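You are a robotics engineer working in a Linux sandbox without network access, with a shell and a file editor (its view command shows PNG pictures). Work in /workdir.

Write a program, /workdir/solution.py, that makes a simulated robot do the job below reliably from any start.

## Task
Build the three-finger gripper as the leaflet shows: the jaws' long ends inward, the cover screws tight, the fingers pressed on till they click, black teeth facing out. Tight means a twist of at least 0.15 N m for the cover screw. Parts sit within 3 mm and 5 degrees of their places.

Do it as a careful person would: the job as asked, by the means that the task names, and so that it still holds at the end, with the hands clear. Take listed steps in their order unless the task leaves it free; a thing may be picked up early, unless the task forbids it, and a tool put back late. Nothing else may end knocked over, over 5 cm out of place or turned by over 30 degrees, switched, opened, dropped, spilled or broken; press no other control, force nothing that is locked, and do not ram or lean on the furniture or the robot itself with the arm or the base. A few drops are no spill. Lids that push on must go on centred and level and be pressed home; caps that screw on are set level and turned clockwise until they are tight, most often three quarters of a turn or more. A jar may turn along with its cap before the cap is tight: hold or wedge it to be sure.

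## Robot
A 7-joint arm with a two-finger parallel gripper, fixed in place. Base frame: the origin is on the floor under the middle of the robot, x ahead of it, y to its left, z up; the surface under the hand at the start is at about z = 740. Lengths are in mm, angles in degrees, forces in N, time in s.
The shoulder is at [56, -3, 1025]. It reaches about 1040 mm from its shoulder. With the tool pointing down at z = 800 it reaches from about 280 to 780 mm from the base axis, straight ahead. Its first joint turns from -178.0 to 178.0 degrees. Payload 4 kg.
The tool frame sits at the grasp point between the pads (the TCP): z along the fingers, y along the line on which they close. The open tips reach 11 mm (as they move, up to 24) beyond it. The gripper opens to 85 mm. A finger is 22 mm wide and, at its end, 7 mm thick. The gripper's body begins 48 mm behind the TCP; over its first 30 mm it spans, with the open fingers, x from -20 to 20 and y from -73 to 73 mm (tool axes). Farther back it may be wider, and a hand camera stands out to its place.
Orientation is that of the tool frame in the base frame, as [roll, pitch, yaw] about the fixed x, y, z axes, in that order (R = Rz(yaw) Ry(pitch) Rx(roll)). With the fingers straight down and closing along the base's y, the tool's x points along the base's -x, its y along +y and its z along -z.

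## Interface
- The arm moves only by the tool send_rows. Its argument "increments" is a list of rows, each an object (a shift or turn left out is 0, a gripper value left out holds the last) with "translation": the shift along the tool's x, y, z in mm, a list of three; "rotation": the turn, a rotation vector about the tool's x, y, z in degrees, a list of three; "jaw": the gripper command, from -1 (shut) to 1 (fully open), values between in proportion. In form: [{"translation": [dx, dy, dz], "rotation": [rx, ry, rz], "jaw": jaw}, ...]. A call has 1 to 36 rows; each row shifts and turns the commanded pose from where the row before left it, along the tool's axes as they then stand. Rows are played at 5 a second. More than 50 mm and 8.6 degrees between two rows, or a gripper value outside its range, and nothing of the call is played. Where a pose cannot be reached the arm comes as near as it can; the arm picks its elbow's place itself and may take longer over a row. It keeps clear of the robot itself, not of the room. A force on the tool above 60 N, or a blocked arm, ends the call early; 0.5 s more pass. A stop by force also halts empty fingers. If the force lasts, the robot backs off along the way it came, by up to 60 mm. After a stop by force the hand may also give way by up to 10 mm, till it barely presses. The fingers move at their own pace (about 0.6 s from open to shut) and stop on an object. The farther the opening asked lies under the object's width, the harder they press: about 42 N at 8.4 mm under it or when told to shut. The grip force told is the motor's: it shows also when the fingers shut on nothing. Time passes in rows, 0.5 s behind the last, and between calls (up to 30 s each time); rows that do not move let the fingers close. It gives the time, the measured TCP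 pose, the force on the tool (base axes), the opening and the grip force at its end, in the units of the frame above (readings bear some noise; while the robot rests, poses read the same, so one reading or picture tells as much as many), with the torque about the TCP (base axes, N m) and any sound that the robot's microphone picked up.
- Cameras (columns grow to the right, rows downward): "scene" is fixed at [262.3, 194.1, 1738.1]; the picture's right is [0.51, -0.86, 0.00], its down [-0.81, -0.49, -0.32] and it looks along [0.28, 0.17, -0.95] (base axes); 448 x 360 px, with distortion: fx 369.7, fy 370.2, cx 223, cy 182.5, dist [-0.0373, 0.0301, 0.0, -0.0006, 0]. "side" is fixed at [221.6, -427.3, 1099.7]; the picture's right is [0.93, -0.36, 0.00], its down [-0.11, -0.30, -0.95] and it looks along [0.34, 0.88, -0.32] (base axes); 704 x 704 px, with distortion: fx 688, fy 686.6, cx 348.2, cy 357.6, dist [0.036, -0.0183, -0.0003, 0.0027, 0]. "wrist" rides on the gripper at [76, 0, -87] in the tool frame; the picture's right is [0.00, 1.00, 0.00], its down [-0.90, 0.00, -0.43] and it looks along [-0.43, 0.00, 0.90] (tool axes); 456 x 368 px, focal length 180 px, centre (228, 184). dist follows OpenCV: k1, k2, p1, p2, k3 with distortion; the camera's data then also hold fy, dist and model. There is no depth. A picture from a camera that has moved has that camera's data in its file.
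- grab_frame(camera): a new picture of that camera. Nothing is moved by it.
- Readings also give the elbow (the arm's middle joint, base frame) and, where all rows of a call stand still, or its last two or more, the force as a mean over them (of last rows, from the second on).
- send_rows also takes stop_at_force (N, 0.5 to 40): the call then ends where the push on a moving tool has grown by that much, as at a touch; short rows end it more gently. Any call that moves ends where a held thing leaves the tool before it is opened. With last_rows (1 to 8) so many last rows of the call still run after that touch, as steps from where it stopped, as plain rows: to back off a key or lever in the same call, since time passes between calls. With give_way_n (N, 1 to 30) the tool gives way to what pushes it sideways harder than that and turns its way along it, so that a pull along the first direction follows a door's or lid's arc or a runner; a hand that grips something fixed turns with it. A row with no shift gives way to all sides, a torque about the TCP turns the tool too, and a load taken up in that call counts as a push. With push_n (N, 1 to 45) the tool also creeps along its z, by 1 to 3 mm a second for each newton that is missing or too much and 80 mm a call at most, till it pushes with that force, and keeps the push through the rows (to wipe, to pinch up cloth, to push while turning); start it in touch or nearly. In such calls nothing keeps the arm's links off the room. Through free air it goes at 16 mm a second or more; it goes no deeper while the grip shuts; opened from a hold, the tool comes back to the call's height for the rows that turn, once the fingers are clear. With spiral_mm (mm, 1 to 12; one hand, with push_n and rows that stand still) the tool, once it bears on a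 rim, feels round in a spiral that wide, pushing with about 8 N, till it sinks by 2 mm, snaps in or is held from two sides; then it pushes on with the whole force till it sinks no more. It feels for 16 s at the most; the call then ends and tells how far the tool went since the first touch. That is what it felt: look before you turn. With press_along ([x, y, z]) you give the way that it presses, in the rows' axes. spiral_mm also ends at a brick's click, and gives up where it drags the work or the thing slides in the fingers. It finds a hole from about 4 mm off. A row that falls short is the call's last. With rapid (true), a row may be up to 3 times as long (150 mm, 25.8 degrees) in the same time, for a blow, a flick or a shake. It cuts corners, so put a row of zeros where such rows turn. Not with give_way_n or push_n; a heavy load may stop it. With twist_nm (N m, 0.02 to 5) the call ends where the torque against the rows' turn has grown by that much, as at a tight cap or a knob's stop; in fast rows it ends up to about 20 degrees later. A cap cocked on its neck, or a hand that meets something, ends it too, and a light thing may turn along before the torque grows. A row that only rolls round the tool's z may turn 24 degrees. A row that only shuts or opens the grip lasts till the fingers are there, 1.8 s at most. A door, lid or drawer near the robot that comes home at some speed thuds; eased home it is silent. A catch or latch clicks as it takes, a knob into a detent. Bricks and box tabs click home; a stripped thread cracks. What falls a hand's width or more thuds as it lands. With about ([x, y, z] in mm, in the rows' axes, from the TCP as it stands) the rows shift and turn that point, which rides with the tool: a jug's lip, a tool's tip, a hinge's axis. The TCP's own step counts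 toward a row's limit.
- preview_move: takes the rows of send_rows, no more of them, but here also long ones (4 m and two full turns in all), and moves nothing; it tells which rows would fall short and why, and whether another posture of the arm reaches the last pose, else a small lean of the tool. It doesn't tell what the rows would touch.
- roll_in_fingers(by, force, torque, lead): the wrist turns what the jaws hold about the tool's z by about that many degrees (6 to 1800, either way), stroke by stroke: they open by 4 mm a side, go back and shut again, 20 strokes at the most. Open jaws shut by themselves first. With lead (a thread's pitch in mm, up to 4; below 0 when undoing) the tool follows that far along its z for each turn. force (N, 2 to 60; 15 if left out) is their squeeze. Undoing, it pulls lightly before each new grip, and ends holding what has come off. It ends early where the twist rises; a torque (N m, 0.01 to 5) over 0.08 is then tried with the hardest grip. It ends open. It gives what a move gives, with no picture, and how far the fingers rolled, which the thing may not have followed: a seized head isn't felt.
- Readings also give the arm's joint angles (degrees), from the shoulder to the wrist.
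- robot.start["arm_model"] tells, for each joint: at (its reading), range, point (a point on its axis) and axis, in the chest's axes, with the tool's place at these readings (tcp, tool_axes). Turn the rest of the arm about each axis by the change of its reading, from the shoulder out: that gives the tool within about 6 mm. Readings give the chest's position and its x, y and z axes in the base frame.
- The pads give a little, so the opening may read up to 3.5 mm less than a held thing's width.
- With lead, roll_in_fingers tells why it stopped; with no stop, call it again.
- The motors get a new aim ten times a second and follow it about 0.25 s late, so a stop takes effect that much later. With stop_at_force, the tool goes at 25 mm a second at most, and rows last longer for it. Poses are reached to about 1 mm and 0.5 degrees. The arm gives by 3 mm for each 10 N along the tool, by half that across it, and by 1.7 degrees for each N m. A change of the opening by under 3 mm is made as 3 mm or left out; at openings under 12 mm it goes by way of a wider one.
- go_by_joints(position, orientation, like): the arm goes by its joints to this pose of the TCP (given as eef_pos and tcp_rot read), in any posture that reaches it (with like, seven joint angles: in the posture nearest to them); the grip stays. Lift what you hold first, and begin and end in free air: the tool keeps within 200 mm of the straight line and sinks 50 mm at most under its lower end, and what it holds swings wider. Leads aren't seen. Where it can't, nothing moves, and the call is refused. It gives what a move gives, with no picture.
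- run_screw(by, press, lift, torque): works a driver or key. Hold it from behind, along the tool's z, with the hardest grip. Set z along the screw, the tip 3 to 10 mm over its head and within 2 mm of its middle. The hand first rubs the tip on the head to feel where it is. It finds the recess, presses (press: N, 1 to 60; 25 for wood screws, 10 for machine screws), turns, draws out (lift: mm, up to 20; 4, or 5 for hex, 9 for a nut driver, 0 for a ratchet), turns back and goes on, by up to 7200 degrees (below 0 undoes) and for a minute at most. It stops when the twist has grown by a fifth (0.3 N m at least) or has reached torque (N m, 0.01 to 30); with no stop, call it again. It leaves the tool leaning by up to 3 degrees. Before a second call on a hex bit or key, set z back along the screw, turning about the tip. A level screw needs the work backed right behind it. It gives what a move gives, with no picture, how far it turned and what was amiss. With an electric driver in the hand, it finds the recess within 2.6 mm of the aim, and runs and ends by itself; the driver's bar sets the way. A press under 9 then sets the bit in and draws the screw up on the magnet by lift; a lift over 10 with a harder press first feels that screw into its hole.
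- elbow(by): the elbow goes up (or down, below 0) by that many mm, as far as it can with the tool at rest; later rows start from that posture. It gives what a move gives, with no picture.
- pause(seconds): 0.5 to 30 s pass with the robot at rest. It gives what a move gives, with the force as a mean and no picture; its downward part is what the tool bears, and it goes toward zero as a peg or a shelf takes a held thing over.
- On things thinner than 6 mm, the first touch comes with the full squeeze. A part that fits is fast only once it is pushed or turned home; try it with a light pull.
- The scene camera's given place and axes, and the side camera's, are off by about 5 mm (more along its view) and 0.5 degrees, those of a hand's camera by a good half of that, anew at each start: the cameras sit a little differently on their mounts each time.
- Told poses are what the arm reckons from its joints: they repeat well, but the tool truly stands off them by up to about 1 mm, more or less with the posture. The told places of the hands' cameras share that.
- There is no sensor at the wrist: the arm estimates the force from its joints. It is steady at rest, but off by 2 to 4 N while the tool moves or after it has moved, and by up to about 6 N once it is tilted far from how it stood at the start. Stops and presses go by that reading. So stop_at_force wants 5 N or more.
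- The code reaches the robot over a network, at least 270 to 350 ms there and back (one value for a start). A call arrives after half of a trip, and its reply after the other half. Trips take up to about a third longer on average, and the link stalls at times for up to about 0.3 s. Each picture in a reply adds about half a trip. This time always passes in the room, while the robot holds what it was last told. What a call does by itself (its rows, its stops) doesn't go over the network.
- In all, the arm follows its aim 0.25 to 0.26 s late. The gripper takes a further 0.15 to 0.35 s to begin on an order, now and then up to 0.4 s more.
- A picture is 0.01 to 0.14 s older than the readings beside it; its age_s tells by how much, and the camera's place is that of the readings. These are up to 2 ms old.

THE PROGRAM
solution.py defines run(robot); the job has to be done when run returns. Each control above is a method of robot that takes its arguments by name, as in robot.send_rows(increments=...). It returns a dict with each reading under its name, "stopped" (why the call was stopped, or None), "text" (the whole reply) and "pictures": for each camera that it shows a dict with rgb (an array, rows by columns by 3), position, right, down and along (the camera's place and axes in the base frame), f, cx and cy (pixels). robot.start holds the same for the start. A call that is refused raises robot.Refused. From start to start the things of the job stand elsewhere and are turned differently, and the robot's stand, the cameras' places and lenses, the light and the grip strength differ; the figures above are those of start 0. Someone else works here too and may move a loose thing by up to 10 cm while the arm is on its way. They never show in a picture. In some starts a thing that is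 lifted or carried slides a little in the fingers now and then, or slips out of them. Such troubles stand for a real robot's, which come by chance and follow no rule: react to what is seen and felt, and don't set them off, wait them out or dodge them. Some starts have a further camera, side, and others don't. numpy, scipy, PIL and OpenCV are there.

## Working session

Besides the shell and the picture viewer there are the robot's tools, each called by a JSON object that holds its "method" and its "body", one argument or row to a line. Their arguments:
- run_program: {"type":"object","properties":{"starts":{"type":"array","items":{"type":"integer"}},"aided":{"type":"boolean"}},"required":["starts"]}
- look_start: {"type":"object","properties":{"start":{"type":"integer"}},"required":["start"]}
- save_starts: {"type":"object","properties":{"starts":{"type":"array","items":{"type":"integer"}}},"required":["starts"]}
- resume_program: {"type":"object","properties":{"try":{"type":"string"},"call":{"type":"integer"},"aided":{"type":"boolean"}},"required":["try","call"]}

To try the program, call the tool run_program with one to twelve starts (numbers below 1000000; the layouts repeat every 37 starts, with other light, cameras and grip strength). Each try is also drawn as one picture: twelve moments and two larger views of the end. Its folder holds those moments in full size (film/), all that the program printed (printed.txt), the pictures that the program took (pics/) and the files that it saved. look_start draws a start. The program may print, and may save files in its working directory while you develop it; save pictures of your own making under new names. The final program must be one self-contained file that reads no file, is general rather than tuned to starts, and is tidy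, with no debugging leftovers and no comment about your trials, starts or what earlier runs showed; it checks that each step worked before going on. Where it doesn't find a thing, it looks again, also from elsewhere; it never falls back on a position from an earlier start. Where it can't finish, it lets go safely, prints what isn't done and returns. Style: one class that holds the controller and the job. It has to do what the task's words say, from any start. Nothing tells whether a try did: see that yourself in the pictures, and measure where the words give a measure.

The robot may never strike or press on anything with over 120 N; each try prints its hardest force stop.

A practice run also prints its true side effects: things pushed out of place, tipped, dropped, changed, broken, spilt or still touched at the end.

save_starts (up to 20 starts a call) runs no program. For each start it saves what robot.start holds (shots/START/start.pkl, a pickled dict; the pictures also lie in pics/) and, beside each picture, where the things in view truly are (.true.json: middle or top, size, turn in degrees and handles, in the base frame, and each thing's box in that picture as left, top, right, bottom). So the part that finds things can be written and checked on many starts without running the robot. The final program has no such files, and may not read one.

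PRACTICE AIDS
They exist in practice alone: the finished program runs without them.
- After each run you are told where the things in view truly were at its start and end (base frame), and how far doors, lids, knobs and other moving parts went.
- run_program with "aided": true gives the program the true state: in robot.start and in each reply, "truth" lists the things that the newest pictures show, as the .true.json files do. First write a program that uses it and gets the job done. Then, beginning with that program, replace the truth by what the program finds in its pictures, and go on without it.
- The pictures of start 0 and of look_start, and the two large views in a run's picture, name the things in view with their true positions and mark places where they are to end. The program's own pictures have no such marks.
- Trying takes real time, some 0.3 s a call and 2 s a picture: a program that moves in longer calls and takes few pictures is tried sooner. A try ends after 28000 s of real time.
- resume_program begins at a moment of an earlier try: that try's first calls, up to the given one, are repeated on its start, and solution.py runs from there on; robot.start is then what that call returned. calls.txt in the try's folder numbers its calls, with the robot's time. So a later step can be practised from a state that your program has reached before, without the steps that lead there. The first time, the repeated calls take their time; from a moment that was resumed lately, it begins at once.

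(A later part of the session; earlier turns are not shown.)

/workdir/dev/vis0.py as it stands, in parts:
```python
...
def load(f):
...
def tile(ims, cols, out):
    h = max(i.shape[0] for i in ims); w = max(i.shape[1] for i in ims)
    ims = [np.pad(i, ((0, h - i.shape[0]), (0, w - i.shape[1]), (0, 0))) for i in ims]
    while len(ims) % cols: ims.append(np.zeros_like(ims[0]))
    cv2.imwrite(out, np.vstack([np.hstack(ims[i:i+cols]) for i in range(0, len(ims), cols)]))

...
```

{"method": "run_program", "body": {
  "starts": [0,3,4,6,7,8,11,13,14,16,17,19],
  "aided": true
}}

```text
start 0: the program ran to its end; ended at 119 s after 72 calls; force stops 0; side effects: none; picture: runs/014_start0/film.png
truly, at the start (base frame, mm): gripper piston middle [459.0, 316.0, 772.0], turned -107.0 degrees; bronze gland ring middle [456.0, 454.0, 744.0], turned -145.0 degrees; wedge cone middle [480.0, 681.0, 747.0], turned -31.0 degrees; gripper cover middle [616.0, 577.0, 750.0], turned -2.0 degrees; base jaw middle [462.0, 225.0, 757.0], turned -91.0 degrees; base jaw middle [359.0, 38.0, 757.0], turned -33.0 degrees; base jaw middle [624.0, 113.0, 757.0], turned -92.0 degrees; gripper finger middle [684.0, 424.0, 750.0], turned -157.0 degrees; cover screw middle [700.0, 142.0, 773.0], turned -90.0 degrees; gripper finger middle [584.0, 205.0, 750.0], turned -93.0 degrees; cover screw middle [700.0, 106.0, 773.0], turned -90.0 degrees; gripper finger middle [678.0, 268.0, 750.0], turned -143.0 degrees; cover screw middle [700.0, 70.0, 773.0], turned -90.0 degrees; yellow t-handle hex key middle [700.0, 8.0, 800.0], turned 180.0 degrees
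truly, at the end (base frame, mm): gripper piston middle [459.0, 316.0, 772.0], turned -107.0 degrees; bronze gland ring middle [456.0, 454.0, 744.0], turned -145.0 degrees; wedge cone middle [480.0, 681.0, 747.0], turned -31.0 degrees; gripper cover middle [616.0, 577.0, 750.0], turned -2.0 degrees; base jaw middle [462.0, 225.0, 757.0], turned -91.0 degrees; base jaw middle [359.0, 38.0, 757.0], turned -33.0 degrees; base jaw middle [624.0, 113.0, 757.0], turned -92.0 degrees; gripper finger middle [684.0, 424.0, 750.0], turned -157.0 degrees; cover screw middle [700.0, 142.0, 773.0], turned -90.0 degrees; gripper finger middle [584.0, 205.0, 750.0], turned -93.0 degrees; cover screw middle [700.0, 106.0, 773.0], turned -90.0 degrees; gripper finger middle [678.0, 268.0, 750.0], turned -143.0 degrees; cover screw middle [700.0, 70.0, 773.0], turned -90.0 degrees

start 3: the program ran to its end; ended at 152 s after 86 calls; force stops 0; side effects: none; picture: runs/014_start3/film.png
truly, at the start (base frame, mm): gripper piston middle [636.0, -8.0, 772.0], turned 46.0 degrees; bronze gland ring middle [442.0, 70.0, 744.0], turned 69.0 degrees; wedge cone middle [446.0, 413.0, 747.0], turned 11.0 degrees; gripper cover middle [743.0, 364.0, 750.0], turned 15.0 degrees; base jaw middle [719.0, 49.0, 757.0], turned 100.0 degrees; base jaw middle [569.0, -66.0, 757.0], turned 67.0 degrees; base jaw middle [623.0, -159.0, 757.0], turned -123.0 degrees; gripper finger middle [684.0, -310.0, 750.0], turned 75.0 degrees; cover screw middle [700.0, -58.0, 773.0], turned -90.0 degrees; gripper finger middle [561.0, -2.0, 750.0], turned -75.0 degrees; cover screw middle [700.0, -94.0, 773.0], turned -90.0 degrees; gripper finger middle [397.0, -147.0, 750.0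], turned 146.0 degrees; cover screw middle [700.0, -130.0, 773.0], turned -90.0 degrees; yellow t-handle hex key middle [700.0, -192.0, 800.0], turned -180.0 degrees
truly, at the end (base frame, mm): gripper piston middle [636.0, -8.0, 772.0], turned 46.0 degrees; bronze gland ring middle [442.0, 70.0, 744.0], turned 69.0 degrees; wedge cone middle [446.0, 413.0, 747.0], turned 11.0 degrees; gripper cover middle [743.0, 364.0, 750.0], turned 15.0 degrees; base jaw middle [719.0, 49.0, 757.0], turned 100.0 degrees; base jaw middle [569.0, -66.0, 757.0], turned 67.0 degrees; base jaw middle [623.0, -159.0, 757.0], turned -123.0 degrees; gripper finger middle [684.0, -310.0, 750.0], turned 75.0 degrees; cover screw middle [700.0, -58.0, 773.0], turned -90.0 degrees; gripper finger middle [561.0, -2.0, 750.0], turned -75.0 degrees; cover screw middle [700.0, -94.0, 773.0], turned -90.0 degrees; gripper finger middle [397.0, -147.0, 750.0], turned 146.0 degrees; cover screw middle [700.0, -130.0, 773.0], turned -90.0 degrees

start 4: the program ran to its end; ended at 137 s after 76 calls; force stops 0; side effects: none; picture: runs/014_start4/film.png
truly, at the start (base frame, mm): gripper piston middle [621.0, 401.0, 772.0], turned 166.0 degrees; bronze gland ring middle [442.0, 238.0, 744.0], turned 125.0 degrees; wedge cone middle [397.0, 348.0, 747.0], turned 79.0 degrees; gripper cover middle [624.0, 248.0, 750.0], turned 109.0 degrees; base jaw middle [444.0, -91.0, 757.0], turned 157.0 degrees; base jaw middle [452.0, -196.0, 757.0], turned 124.0 degrees; base jaw middle [597.0, -381.0, 757.0], turned -144.0 degrees; gripper finger middle [612.0, -196.0, 750.0], turned -169.0 degrees; cover screw middle [700.0, -158.0, 773.0], turned -90.0 degrees; gripper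 finger middle [746.0, 103.0, 750.0], turned -26.0 degrees; cover screw middle [700.0, -194.0, 773.0], turned -90.0 degrees; gripper finger middle [441.0, -307.0, 750.0], turned 169.0 degrees; cover screw middle [700.0, -230.0, 773.0], turned -90.0 degrees; yellow t-handle hex key middle [700.0, -292.0, 800.0], turned -180.0 degrees
truly, at the end (base frame, mm): gripper piston middle [621.0, 401.0, 772.0], turned 166.0 degrees; bronze gland ring middle [442.0, 238.0, 744.0], turned 125.0 degrees; wedge cone middle [397.0, 348.0, 747.0], turned 79.0 degrees; gripper cover middle [624.0, 248.0, 750.0], turned 109.0 degrees; base jaw middle [444.0, -91.0, 757.0], turned 157.0 degrees; base jaw middle [452.0, -196.0, 757.0], turned 124.0 degrees; base jaw middle [597.0, -381.0, 757.0], turned -144.0 degrees; gripper finger middle [612.0, -196.0, 750.0], turned -169.0 degrees; cover screw middle [700.0, -158.0, 773.0], turned -90.0 degrees; gripper finger middle [746.0, 103.0, 750.0], turned -26.0 degrees; cover screw middle [700.0, -194.0, 773.0], turned -90.0 degrees; gripper finger middle [441.0, -307.0, 750.0], turned 169.0 degrees; cover screw middle [700.0, -230.0, 773.0], turned -90.0 degrees

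start 6: the program ran to its end; ended at 117 s after 73 calls; force stops 0; side effects: none; picture: runs/014_start6/film.png
truly, at the start (base frame, mm): gripper piston middle [381.0, 424.0, 772.0], turned -85.0 degrees; bronze gland ring middle [454.0, 641.0, 744.0], turned -144.0 degrees; wedge cone middle [481.0, 426.0, 747.0], turned -115.0 degrees; gripper cover middle [634.0, 550.0, 750.0], turned -45.0 degrees; base jaw middle [669.0, 253.0, 757.0], turned -86.0 degrees; base jaw middle [602.0, 95.0, 757.0], turned 71.0 degrees; base jaw middle [430.0, 254.0, 757.0], turned -24.0 degrees; gripper finger middle [579.0, 405.0, 750.0], turned 59.0 degrees; cover screw middle [700.0, 142.0, 773.0], turned -90.0 degrees; gripper finger middle [526.0, 29.0, 750.0], turned 104.0 degrees; cover screw middle [700.0, 106.0, 773.0], turned -90.0 degrees; gripper finger middle [446.0, 110.0, 750.0], turned -78.0 degrees; cover screw middle [700.0, 70.0, 773.0], turned -90.0 degrees
truly, at the end (base frame, mm): gripper piston middle [381.0, 424.0, 772.0], turned -85.0 degrees; bronze gland ring middle [454.0, 641.0, 744.0], turned -144.0 degrees; wedge cone middle [481.0, 426.0, 747.0], turned -115.0 degrees; gripper cover middle [634.0, 550.0, 750.0], turned -45.0 degrees; base jaw middle [669.0, 253.0, 757.0], turned -86.0 degrees; base jaw middle [602.0, 95.0, 757.0], turned 71.0 degrees; base jaw middle [430.0, 254.0, 757.0], turned -24.0 degrees; gripper finger middle [579.0, 405.0, 750.0], turned 59.0 degrees; cover screw middle [700.0, 142.0, 773.0], turned -90.0 degrees; gripper finger middle [526.0, 29.0, 750.0], turned 104.0 degrees; cover screw middle [700.0, 106.0, 773.0], turned -90.0 degrees; gripper finger middle [446.0, 110.0, 750.0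], turned -78.0 degrees; cover screw middle [700.0, 70.0, 773.0], turned -90.0 degrees

start 7: the program ran to its end; ended at 132 s after 73 calls; force stops 0; side effects: none; picture: runs/014_start7/film.png
truly, at the start (base frame, mm): gripper piston middle [479.0, 311.0, 772.0], turned 2.0 degrees; bronze gland ring middle [478.0, 581.0, 744.0], turned 170.0 degrees; wedge cone middle [552.0, 554.0, 747.0], turned 104.0 degrees; gripper cover middle [680.0, 486.0, 750.0], turned 85.0 degrees; base jaw middle [674.0, -113.0, 757.0], turned -16.0 degrees; base jaw middle [561.0, 60.0, 757.0], turned -164.0 degrees; base jaw middle [413.0, 78.0, 757.0], turned 168.0 degrees; gripper finger middle [775.0, 344.0, 750.0], turned -170.0 degrees; cover screw middle [750.0, 92.0, 773.0], turned -90.0 degrees; gripper finger middle [538.0, 121.0, 750.0], turned -173.0 degrees; cover screw middle [750.0, 56.0, 773.0], turned -90.0 degrees; gripper finger middle [766.0, 205.0, 750.0], turned 20.0 degrees; cover screw middle [750.0, 20.0, 773.0], turned -90.0 degrees; yellow t-handle hex key middle [750.0, -42.0, 800.0], turned -180.0 degrees
truly, at the end (base frame, mm): gripper piston middle [479.0, 311.0, 772.0], turned 2.0 degrees; bronze gland ring middle [478.0, 581.0, 744.0], turned 170.0 degrees; wedge cone middle [552.0, 554.0, 747.0], turned 104.0 degrees; gripper cover middle [680.0, 486.0, 750.0], turned 85.0 degrees; base jaw middle [674.0, -113.0, 757.0], turned -16.0 degrees; base jaw middle [561.0, 60.0, 757.0], turned -164.0 degrees; base jaw middle [413.0, 78.0, 757.0], turned 168.0 degrees; gripper finger middle [775.0, 344.0, 750.0], turned -170.0 degrees; cover screw middle [750.0, 92.0, 773.0], turned -90.0 degrees; gripper finger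 middle [538.0, 121.0, 750.0], turned -173.0 degrees; cover screw middle [750.0, 56.0, 773.0], turned -90.0 degrees; gripper finger middle [766.0, 205.0, 750.0], turned 20.0 degrees; cover screw middle [750.0, 20.0, 773.0], turned -90.0 degrees

start 8: the program ran to its end; ended at 136 s after 78 calls; force stops 0; side effects: none; picture: runs/014_start8/film.png
truly, at the start (base frame, mm): gripper piston middle [686.0, 156.0, 772.0], turned -32.0 degrees; bronze gland ring middle [426.0, 280.0, 744.0], turned -179.0 degrees; wedge cone middle [447.0, 507.0, 747.0], turned -105.0 degrees; gripper cover middle [592.0, 426.0, 750.0], turned 96.0 degrees; base jaw middle [489.0, 71.0, 757.0], turned -57.0 degrees; base jaw middle [700.0, 284.0, 757.0], turned -79.0 degrees; base jaw middle [641.0, 7.0, 757.0], turned 22.0 degrees; gripper finger middle [591.0, 88.0, 750.0], turned -67.0 degrees; cover screw middle [700.0, 42.0, 773.0], turned -90.0 degrees; gripper finger middle [509.0, -19.0, 750.0], turned -66.0 degrees; cover screw middle [700.0, 6.0, 773.0], turned -90.0 degrees; gripper finger middle [499.0, -160.0, 750.0], turned 115.0 degrees; cover screw middle [700.0, -30.0, 773.0], turned -90.0 degrees; yellow t-handle hex key middle [700.0, -92.0, 800.0], turned -180.0 degrees; gripper leaflet middle [850.0, 149.0, 873.0], turned -89.0 degrees
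truly, at the end (base frame, mm): gripper piston middle [686.0, 156.0, 772.0], turned -32.0 degrees; bronze gland ring middle [426.0, 280.0, 744.0], turned -179.0 degrees; wedge cone middle [447.0, 507.0, 747.0], turned -105.0 degrees; gripper cover middle [592.0, 426.0, 750.0], turned 96.0 degrees; base jaw middle [489.0, 71.0, 757.0], turned -57.0 degrees; base jaw middle [700.0, 284.0, 757.0], turned -79.0 degrees; base jaw middle [641.0, 7.0, 757.0], turned 22.0 degrees; gripper finger middle [591.0, 88.0, 750.0], turned -67.0 degrees; cover screw middle [700.0, 42.0, 773.0], turned -90.0 degrees; gripper finger middle [509.0, -19.0, 750.0], turned -66.0 degrees; cover screw middle [700.0, 6.0, 773.0], turned -90.0 degrees; gripper finger middle [499.0, -160.0, 750.0], turned 115.0 degrees; cover screw middle [700.0, -30.0, 773.0], turned -90.0 degrees

start 11: the program ran to its end; ended at 134 s after 77 calls; force stops 0; side effects: none; picture: runs/014_start11/film.png
truly, at the start (base frame, mm): gripper piston middle [416.0, 241.0, 772.0], turned 59.0 degrees; bronze gland ring middle [346.0, 384.0, 744.0], turned -171.0 degrees; wedge cone middle [690.0, 364.0, 747.0], turned 97.0 degrees; gripper cover middle [590.0, 476.0, 750.0], turned 177.0 degrees; base jaw middle [482.0, 297.0, 757.0], turned 102.0 degrees; base jaw middle [823.0, 38.0, 757.0], turned 2.0 degrees; base jaw middle [523.0, 26.0, 757.0], turned 101.0 degrees; gripper finger middle [519.0, 162.0, 750.0], turned 68.0 degrees; cover screw middle [700.0, 142.0, 773.0], turned -90.0 degrees; gripper finger middle [655.0, 161.0, 750.0], turned 60.0 degrees; cover screw middle [700.0, 106.0, 773.0], turned -90.0 degrees; gripper finger middle [724.0, 253.0, 750.0], turned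 -46.0 degrees; cover screw middle [700.0, 70.0, 773.0], turned -90.0 degrees; yellow t-handle hex key middle [700.0, 8.0, 800.0], turned -180.0 degrees
truly, at the end (base frame, mm): gripper piston middle [416.0, 241.0, 772.0], turned 59.0 degrees; bronze gland ring middle [346.0, 384.0, 744.0], turned -171.0 degrees; wedge cone middle [690.0, 364.0, 747.0], turned 97.0 degrees; gripper cover middle [590.0, 476.0, 750.0], turned 177.0 degrees; base jaw middle [482.0, 297.0, 757.0], turned 102.0 degrees; base jaw middle [823.0, 38.0, 757.0], turned 2.0 degrees; base jaw middle [523.0, 26.0, 757.0], turned 101.0 degrees; gripper finger middle [519.0, 162.0, 750.0], turned 68.0 degrees; cover screw middle [700.0, 142.0, 773.0], turned -90.0 degrees; gripper finger middle [655.0, 161.0, 750.0], turned 60.0 degrees; cover screw middle [700.0, 106.0, 773.0], turned -90.0 degrees; gripper finger middle [724.0, 253.0, 750.0], turned -46.0 degrees; cover screw middle [700.0, 70.0, 773.0], turned -90.0 degrees

start 13: the program ran to its end; ended at 122 s after 77 calls; force stops 0; side effects: none; picture: runs/014_start13/film.png
truly, at the start (base frame, mm): gripper piston middle [414.0, 348.0, 772.0], turned -98.0 degrees; bronze gland ring middle [449.0, 237.0, 744.0], turned 91.0 degrees; wedge cone middle [529.0, 419.0, 747.0], turned 170.0 degrees; gripper cover middle [683.0, 403.0, 750.0], turned -131.0 degrees; base jaw middle [533.0, -195.0, 757.0], turned 99.0 degrees; base jaw middle [514.0, 143.0, 757.0], turned 82.0 degrees; base jaw middle [621.0, 72.0, 757.0], turned -125.0 degrees; gripper finger middle [536.0, -27.0, 750.0], turned -73.0 degrees; cover screw middle [750.0, 42.0, 773.0], turned -90.0 degrees; gripper finger middle [720.0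, 127.0, 750.0], turned 177.0 degrees; cover screw middle [750.0, 6.0, 773.0], turned -90.0 degrees; gripper finger middle [716.0, -46.0, 750.0], turned 45.0 degrees; cover screw middle [750.0, -30.0, 773.0], turned -90.0 degrees; yellow t-handle hex key middle [750.0, -92.0, 800.0], turned 180.0 degrees
truly, at the end (base frame, mm): gripper piston middle [414.0, 348.0, 772.0], turned -98.0 degrees; bronze gland ring middle [449.0, 237.0, 744.0], turned 91.0 degrees; wedge cone middle [529.0, 419.0, 747.0], turned 170.0 degrees; gripper cover middle [683.0, 403.0, 750.0], turned -131.0 degrees; base jaw middle [533.0, -195.0, 757.0], turned 99.0 degrees; base jaw middle [514.0, 143.0, 757.0], turned 82.0 degrees; base jaw middle [621.0, 72.0, 757.0], turned -125.0 degrees; gripper finger middle [536.0, -27.0, 750.0], turned -73.0 degrees; cover screw middle [750.0, 42.0, 773.0], turned -90.0 degrees; gripper finger middle [720.0, 127.0, 750.0], turned 177.0 degrees; cover screw middle [750.0, 6.0, 773.0], turned -90.0 degrees; gripper finger middle [716.0, -46.0, 750.0], turned 45.0 degrees; cover screw middle [750.0, -30.0, 773.0], turned -90.0 degrees

start 14: the program ran to its end; ended at 137 s after 78 calls; force stops 0; side effects: none; picture: runs/014_start14/film.png
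truly, at the start (base frame, mm): gripper piston middle [604.0, -13.0, 772.0], turned 24.0 degrees; bronze gland ring middle [667.0, 216.0, 744.0], turned -55.0 degrees; wedge cone middle [552.0, 231.0, 747.0], turned 10.0 degrees; gripper cover middle [514.0, 425.0, 750.0], turned 25.0 degrees; base jaw middle [462.0, 30.0, 757.0], turned -151.0 degrees; base jaw middle [710.0, 46.0, 757.0], turned -92.0 degrees; base jaw middle [608.0, -85.0, 757.0], turned -138.0 degrees; gripper finger middle [749.0, 322.0, 750.0], turned 39.0 degrees; cover screw middle [700.0, -58.0, 773.0], turned -90.0 degrees; gripper finger middle [662.0, -276.0, 750.0], turned 18.0 degrees; cover screw middle [700.0, -94.0, 773.0], turned -90.0 degrees; gripper finger middle [439.0, -92.0, 750.0], turned 91.0 degrees; cover screw middle [700.0, -130.0, 773.0], turned -90.0 degrees; yellow t-handle hex key middle [700.0, -192.0, 800.0], turned -180.0 degrees
truly, at the end (base frame, mm): gripper piston middle [604.0, -13.0, 772.0], turned 24.0 degrees; bronze gland ring middle [667.0, 216.0, 744.0], turned -55.0 degrees; wedge cone middle [552.0, 231.0, 747.0], turned 10.0 degrees; gripper cover middle [514.0, 425.0, 750.0], turned 25.0 degrees; base jaw middle [462.0, 30.0, 757.0], turned -151.0 degrees; base jaw middle [710.0, 46.0, 757.0], turned -92.0 degrees; base jaw middle [608.0, -85.0, 757.0], turned -138.0 degrees; gripper finger middle [749.0, 322.0, 750.0], turned 39.0 degrees; cover screw middle [700.0, -58.0, 773.0], turned -90.0 degrees; gripper finger middle [662.0, -276.0, 750.0], turned 18.0 degrees; cover screw middle [700.0, -94.0, 773.0], turned -90.0 degrees; gripper finger middle [439.0, -92.0, 750.0], turned 91.0 degrees; cover screw middle [700.0, -130.0, 773.0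], turned -90.0 degrees

start 16: the program ran to its end; ended at 120 s after 73 calls; force stops 0; side effects: none; picture: runs/014_start16/film.png
truly, at the start (base frame, mm): gripper piston middle [594.0, 188.0, 772.0], turned 135.0 degrees; bronze gland ring middle [473.0, 433.0, 744.0], turned 81.0 degrees; wedge cone middle [725.0, 388.0, 747.0], turned 147.0 degrees; gripper cover middle [611.0, 518.0, 750.0], turned -4.0 degrees; base jaw middle [389.0, 108.0, 757.0], turned -107.0 degrees; base jaw middle [508.0, -14.0, 757.0], turned -92.0 degrees; base jaw middle [492.0, 64.0, 757.0], turned 66.0 degrees; gripper finger middle [856.0, 94.0, 750.0], turned -85.0 degrees; cover screw middle [700.0, 142.0, 773.0], turned -90.0 degrees; gripper finger middle [487.0, 135.0, 750.0], turned -6.0 degrees; cover screw middle [700.0, 106.0, 773.0], turned -90.0 degrees; gripper finger middle [476.0, 233.0, 750.0], turned 37.0 degrees; cover screw middle [700.0, 70.0, 773.0], turned -90.0 degrees
truly, at the end (base frame, mm): gripper piston middle [594.0, 188.0, 772.0], turned 135.0 degrees; bronze gland ring middle [473.0, 433.0, 744.0], turned 81.0 degrees; wedge cone middle [725.0, 388.0, 747.0], turned 147.0 degrees; gripper cover middle [611.0, 518.0, 750.0], turned -4.0 degrees; base jaw middle [389.0, 108.0, 757.0], turned -107.0 degrees; base jaw middle [508.0, -14.0, 757.0], turned -92.0 degrees; base jaw middle [492.0, 64.0, 757.0], turned 66.0 degrees; gripper finger middle [856.0, 94.0, 750.0], turned -85.0 degrees; cover screw middle [700.0, 142.0, 773.0], turned -90.0 degrees; gripper finger middle [487.0, 135.0, 750.0], turned -6.0 degrees; cover screw middle [700.0, 106.0, 773.0], turned -90.0 degrees; gripper finger middle [476.0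, 233.0, 750.0], turned 37.0 degrees; cover screw middle [700.0, 70.0, 773.0], turned -90.0 degrees; gripper leaflet middle [906.0, 341.0, 873.0], turned -87.0 degrees

start 17: the program ran to its end; ended at 145 s after 81 calls; force stops 0; side effects: none; picture: runs/014_start17/film.png
truly, at the start (base frame, mm): gripper piston middle [439.0, 372.0, 772.0], turned 60.0 degrees; bronze gland ring middle [673.0, 430.0, 744.0], turned -72.0 degrees; wedge cone middle [500.0, 561.0, 747.0], turned -16.0 degrees; gripper cover middle [626.0, 570.0, 750.0], turned -60.0 degrees; base jaw middle [588.0, 337.0, 757.0], turned -72.0 degrees; base jaw middle [405.0, -1.0, 757.0], turned 13.0 degrees; base jaw middle [504.0, -53.0, 757.0], turned 96.0 degrees; gripper finger middle [778.0, 16.0, 750.0], turned 152.0 degrees; cover screw middle [700.0, 42.0, 773.0], turned -90.0 degrees; gripper finger middle [613.0, 3.0, 750.0], turned 10.0 degrees; cover screw middle [700.0, 6.0, 773.0], turned -90.0 degrees; gripper finger middle [555.0, 100.0, 750.0], turned 144.0 degrees; cover screw middle [700.0, -30.0, 773.0], turned -90.0 degrees
truly, at the end (base frame, mm): gripper piston middle [439.0, 372.0, 772.0], turned 60.0 degrees; bronze gland ring middle [673.0, 430.0, 744.0], turned -72.0 degrees; wedge cone middle [500.0, 561.0, 747.0], turned -16.0 degrees; gripper cover middle [626.0, 570.0, 750.0], turned -60.0 degrees; base jaw middle [588.0, 337.0, 757.0], turned -72.0 degrees; base jaw middle [405.0, -1.0, 757.0], turned 13.0 degrees; base jaw middle [504.0, -53.0, 757.0], turned 96.0 degrees; gripper finger middle [778.0, 16.0, 750.0], turned 152.0 degrees; cover screw middle [700.0, 42.0, 773.0], turned -90.0 degrees; gripper finger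 middle [613.0, 3.0, 750.0], turned 10.0 degrees; cover screw middle [700.0, 6.0, 773.0], turned -90.0 degrees; gripper finger middle [555.0, 100.0, 750.0], turned 144.0 degrees; cover screw middle [700.0, -30.0, 773.0], turned -90.0 degrees

start 19: the program ran to its end; ended at 133 s after 77 calls; force stops 0; side effects: none; picture: runs/014_start19/film.png
truly, at the start (base frame, mm): gripper piston middle [703.0, 404.0, 772.0], turned -5.0 degrees; bronze gland ring middle [412.0, 212.0, 744.0], turned -79.0 degrees; wedge cone middle [408.0, 495.0, 747.0], turned -42.0 degrees; gripper cover middle [652.0, 561.0, 750.0], turned 140.0 degrees; base jaw middle [736.0, 168.0, 757.0], turned 37.0 degrees; base jaw middle [437.0, 150.0, 757.0], turned 164.0 degrees; base jaw middle [473.0, 1.0, 757.0], turned 61.0 degrees; gripper finger middle [577.0, 103.0, 750.0], turned 99.0 degrees; cover screw middle [700.0, 42.0, 773.0], turned -90.0 degrees; gripper finger middle [541.0, -118.0, 750.0], turned 139.0 degrees; cover screw middle [700.0, 6.0, 773.0], turned -90.0 degrees; gripper finger middle [381.0, -92.0, 750.0], turned -22.0 degrees; cover screw middle [700.0, -30.0, 773.0], turned -90.0 degrees; yellow t-handle hex key middle [700.0, -92.0, 800.0], turned -180.0 degrees
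truly, at the end (base frame, mm): gripper piston middle [703.0, 404.0, 772.0], turned -5.0 degrees; bronze gland ring middle [412.0, 212.0, 744.0], turned -79.0 degrees; wedge cone middle [408.0, 495.0, 747.0], turned -42.0 degrees; gripper cover middle [652.0, 561.0, 750.0], turned 140.0 degrees; base jaw middle [736.0, 168.0, 757.0], turned 37.0 degrees; base jaw middle [437.0, 150.0, 757.0], turned 164.0 degrees; base jaw middle [473.0, 1.0, 757.0], turned 61.0 degrees; gripper finger middle [577.0, 103.0, 750.0], turned 99.0 degrees; cover screw middle [700.0, 42.0, 773.0], turned -90.0 degrees; gripper finger middle [541.0, -118.0, 750.0], turned 139.0 degrees; cover screw middle [700.0, 6.0, 773.0], turned -90.0 degrees; gripper finger middle [381.0, -92.0, 750.0], turned -22.0 degrees; cover screw middle [700.0, -30.0, 773.0], turned -90.0 degrees
```

```bash
cd /workdir; grep -h "^touch\|^refused" runs/014*/log.txt; grep -c short runs/014*/log.txt | tr '\n' ' '
```

```text
touch 739.7 [-1.2, -0.3, -0.1]
touch 739.8 [-0.5, 0.2, 1.8]
touch 739.8 [0.5, 1.1, 0.2]
touch 740.0 [-2.2, 0.4, 1.3]
touch 740.0 [-1.4, -2.4, 1.4]
touch 739.9 [-1.0, -1.1, -0.3]
touch 740.1 [-1.4, -0.7, 0.2]
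touch 739.6 [-1.8, 0.7, 0.6]
touch 740.1 [-0.1, 0.6, 1.2]
refused it found no way there; nothing moved
touch 740.0 [0.2, 1.7, 0.7]
touch 739.8 [-0.6, -1.2, 0.8]
touch 740.0 [2.8, -0.3, 1.2]
runs/014_start0/log.txt:1 runs/014_start11/log.txt:1 runs/014_start13/log.txt:1 runs/014_start14/log.txt:1 runs/014_start16/log.txt:1 runs/014_start17/log.txt:1 runs/014_start19/log.txt:2 runs/014_start3/log.txt:1 runs/014_start4/log.txt:1 runs/014_start6/log.txt:1 runs/014_start7/log.txt:1 runs/014_start8/log.txt:1 
```

```bash
cd /workdir; cat > dev/show.py <<'E'
import sys, pickle, cv2, numpy as np
from vis0 import tile
ims=[]
for f in sys.argv[3:]:
    d=pickle.load(open(f,'rb')); im=d['pic']['rgb'][:,:,::-1].copy(); sc=float(sys.argv[2]); im=cv2.resize(im,None,fx=sc,fy=sc,interpolation=cv2.INTER_CUBIC)
    cv2.putText(im,'/'.join(f.split('/')[-2:])[4:-4],(4,14),0,0.45,(0,0,255),1); ims.append(im)
tile(ims,int(sys.argv[1]),'/workdir/view/a.png')
E
python3 dev/show.py 4 1 runs/014_start16/0[1-4]_*.pkl runs/014_start3/0[0-3]_*.pkl runs/014_start11/{01,02,11,12}_*.pkl runs/014_start8/{02,15,16,17}_*.pkl
```

```text
(no output)
```

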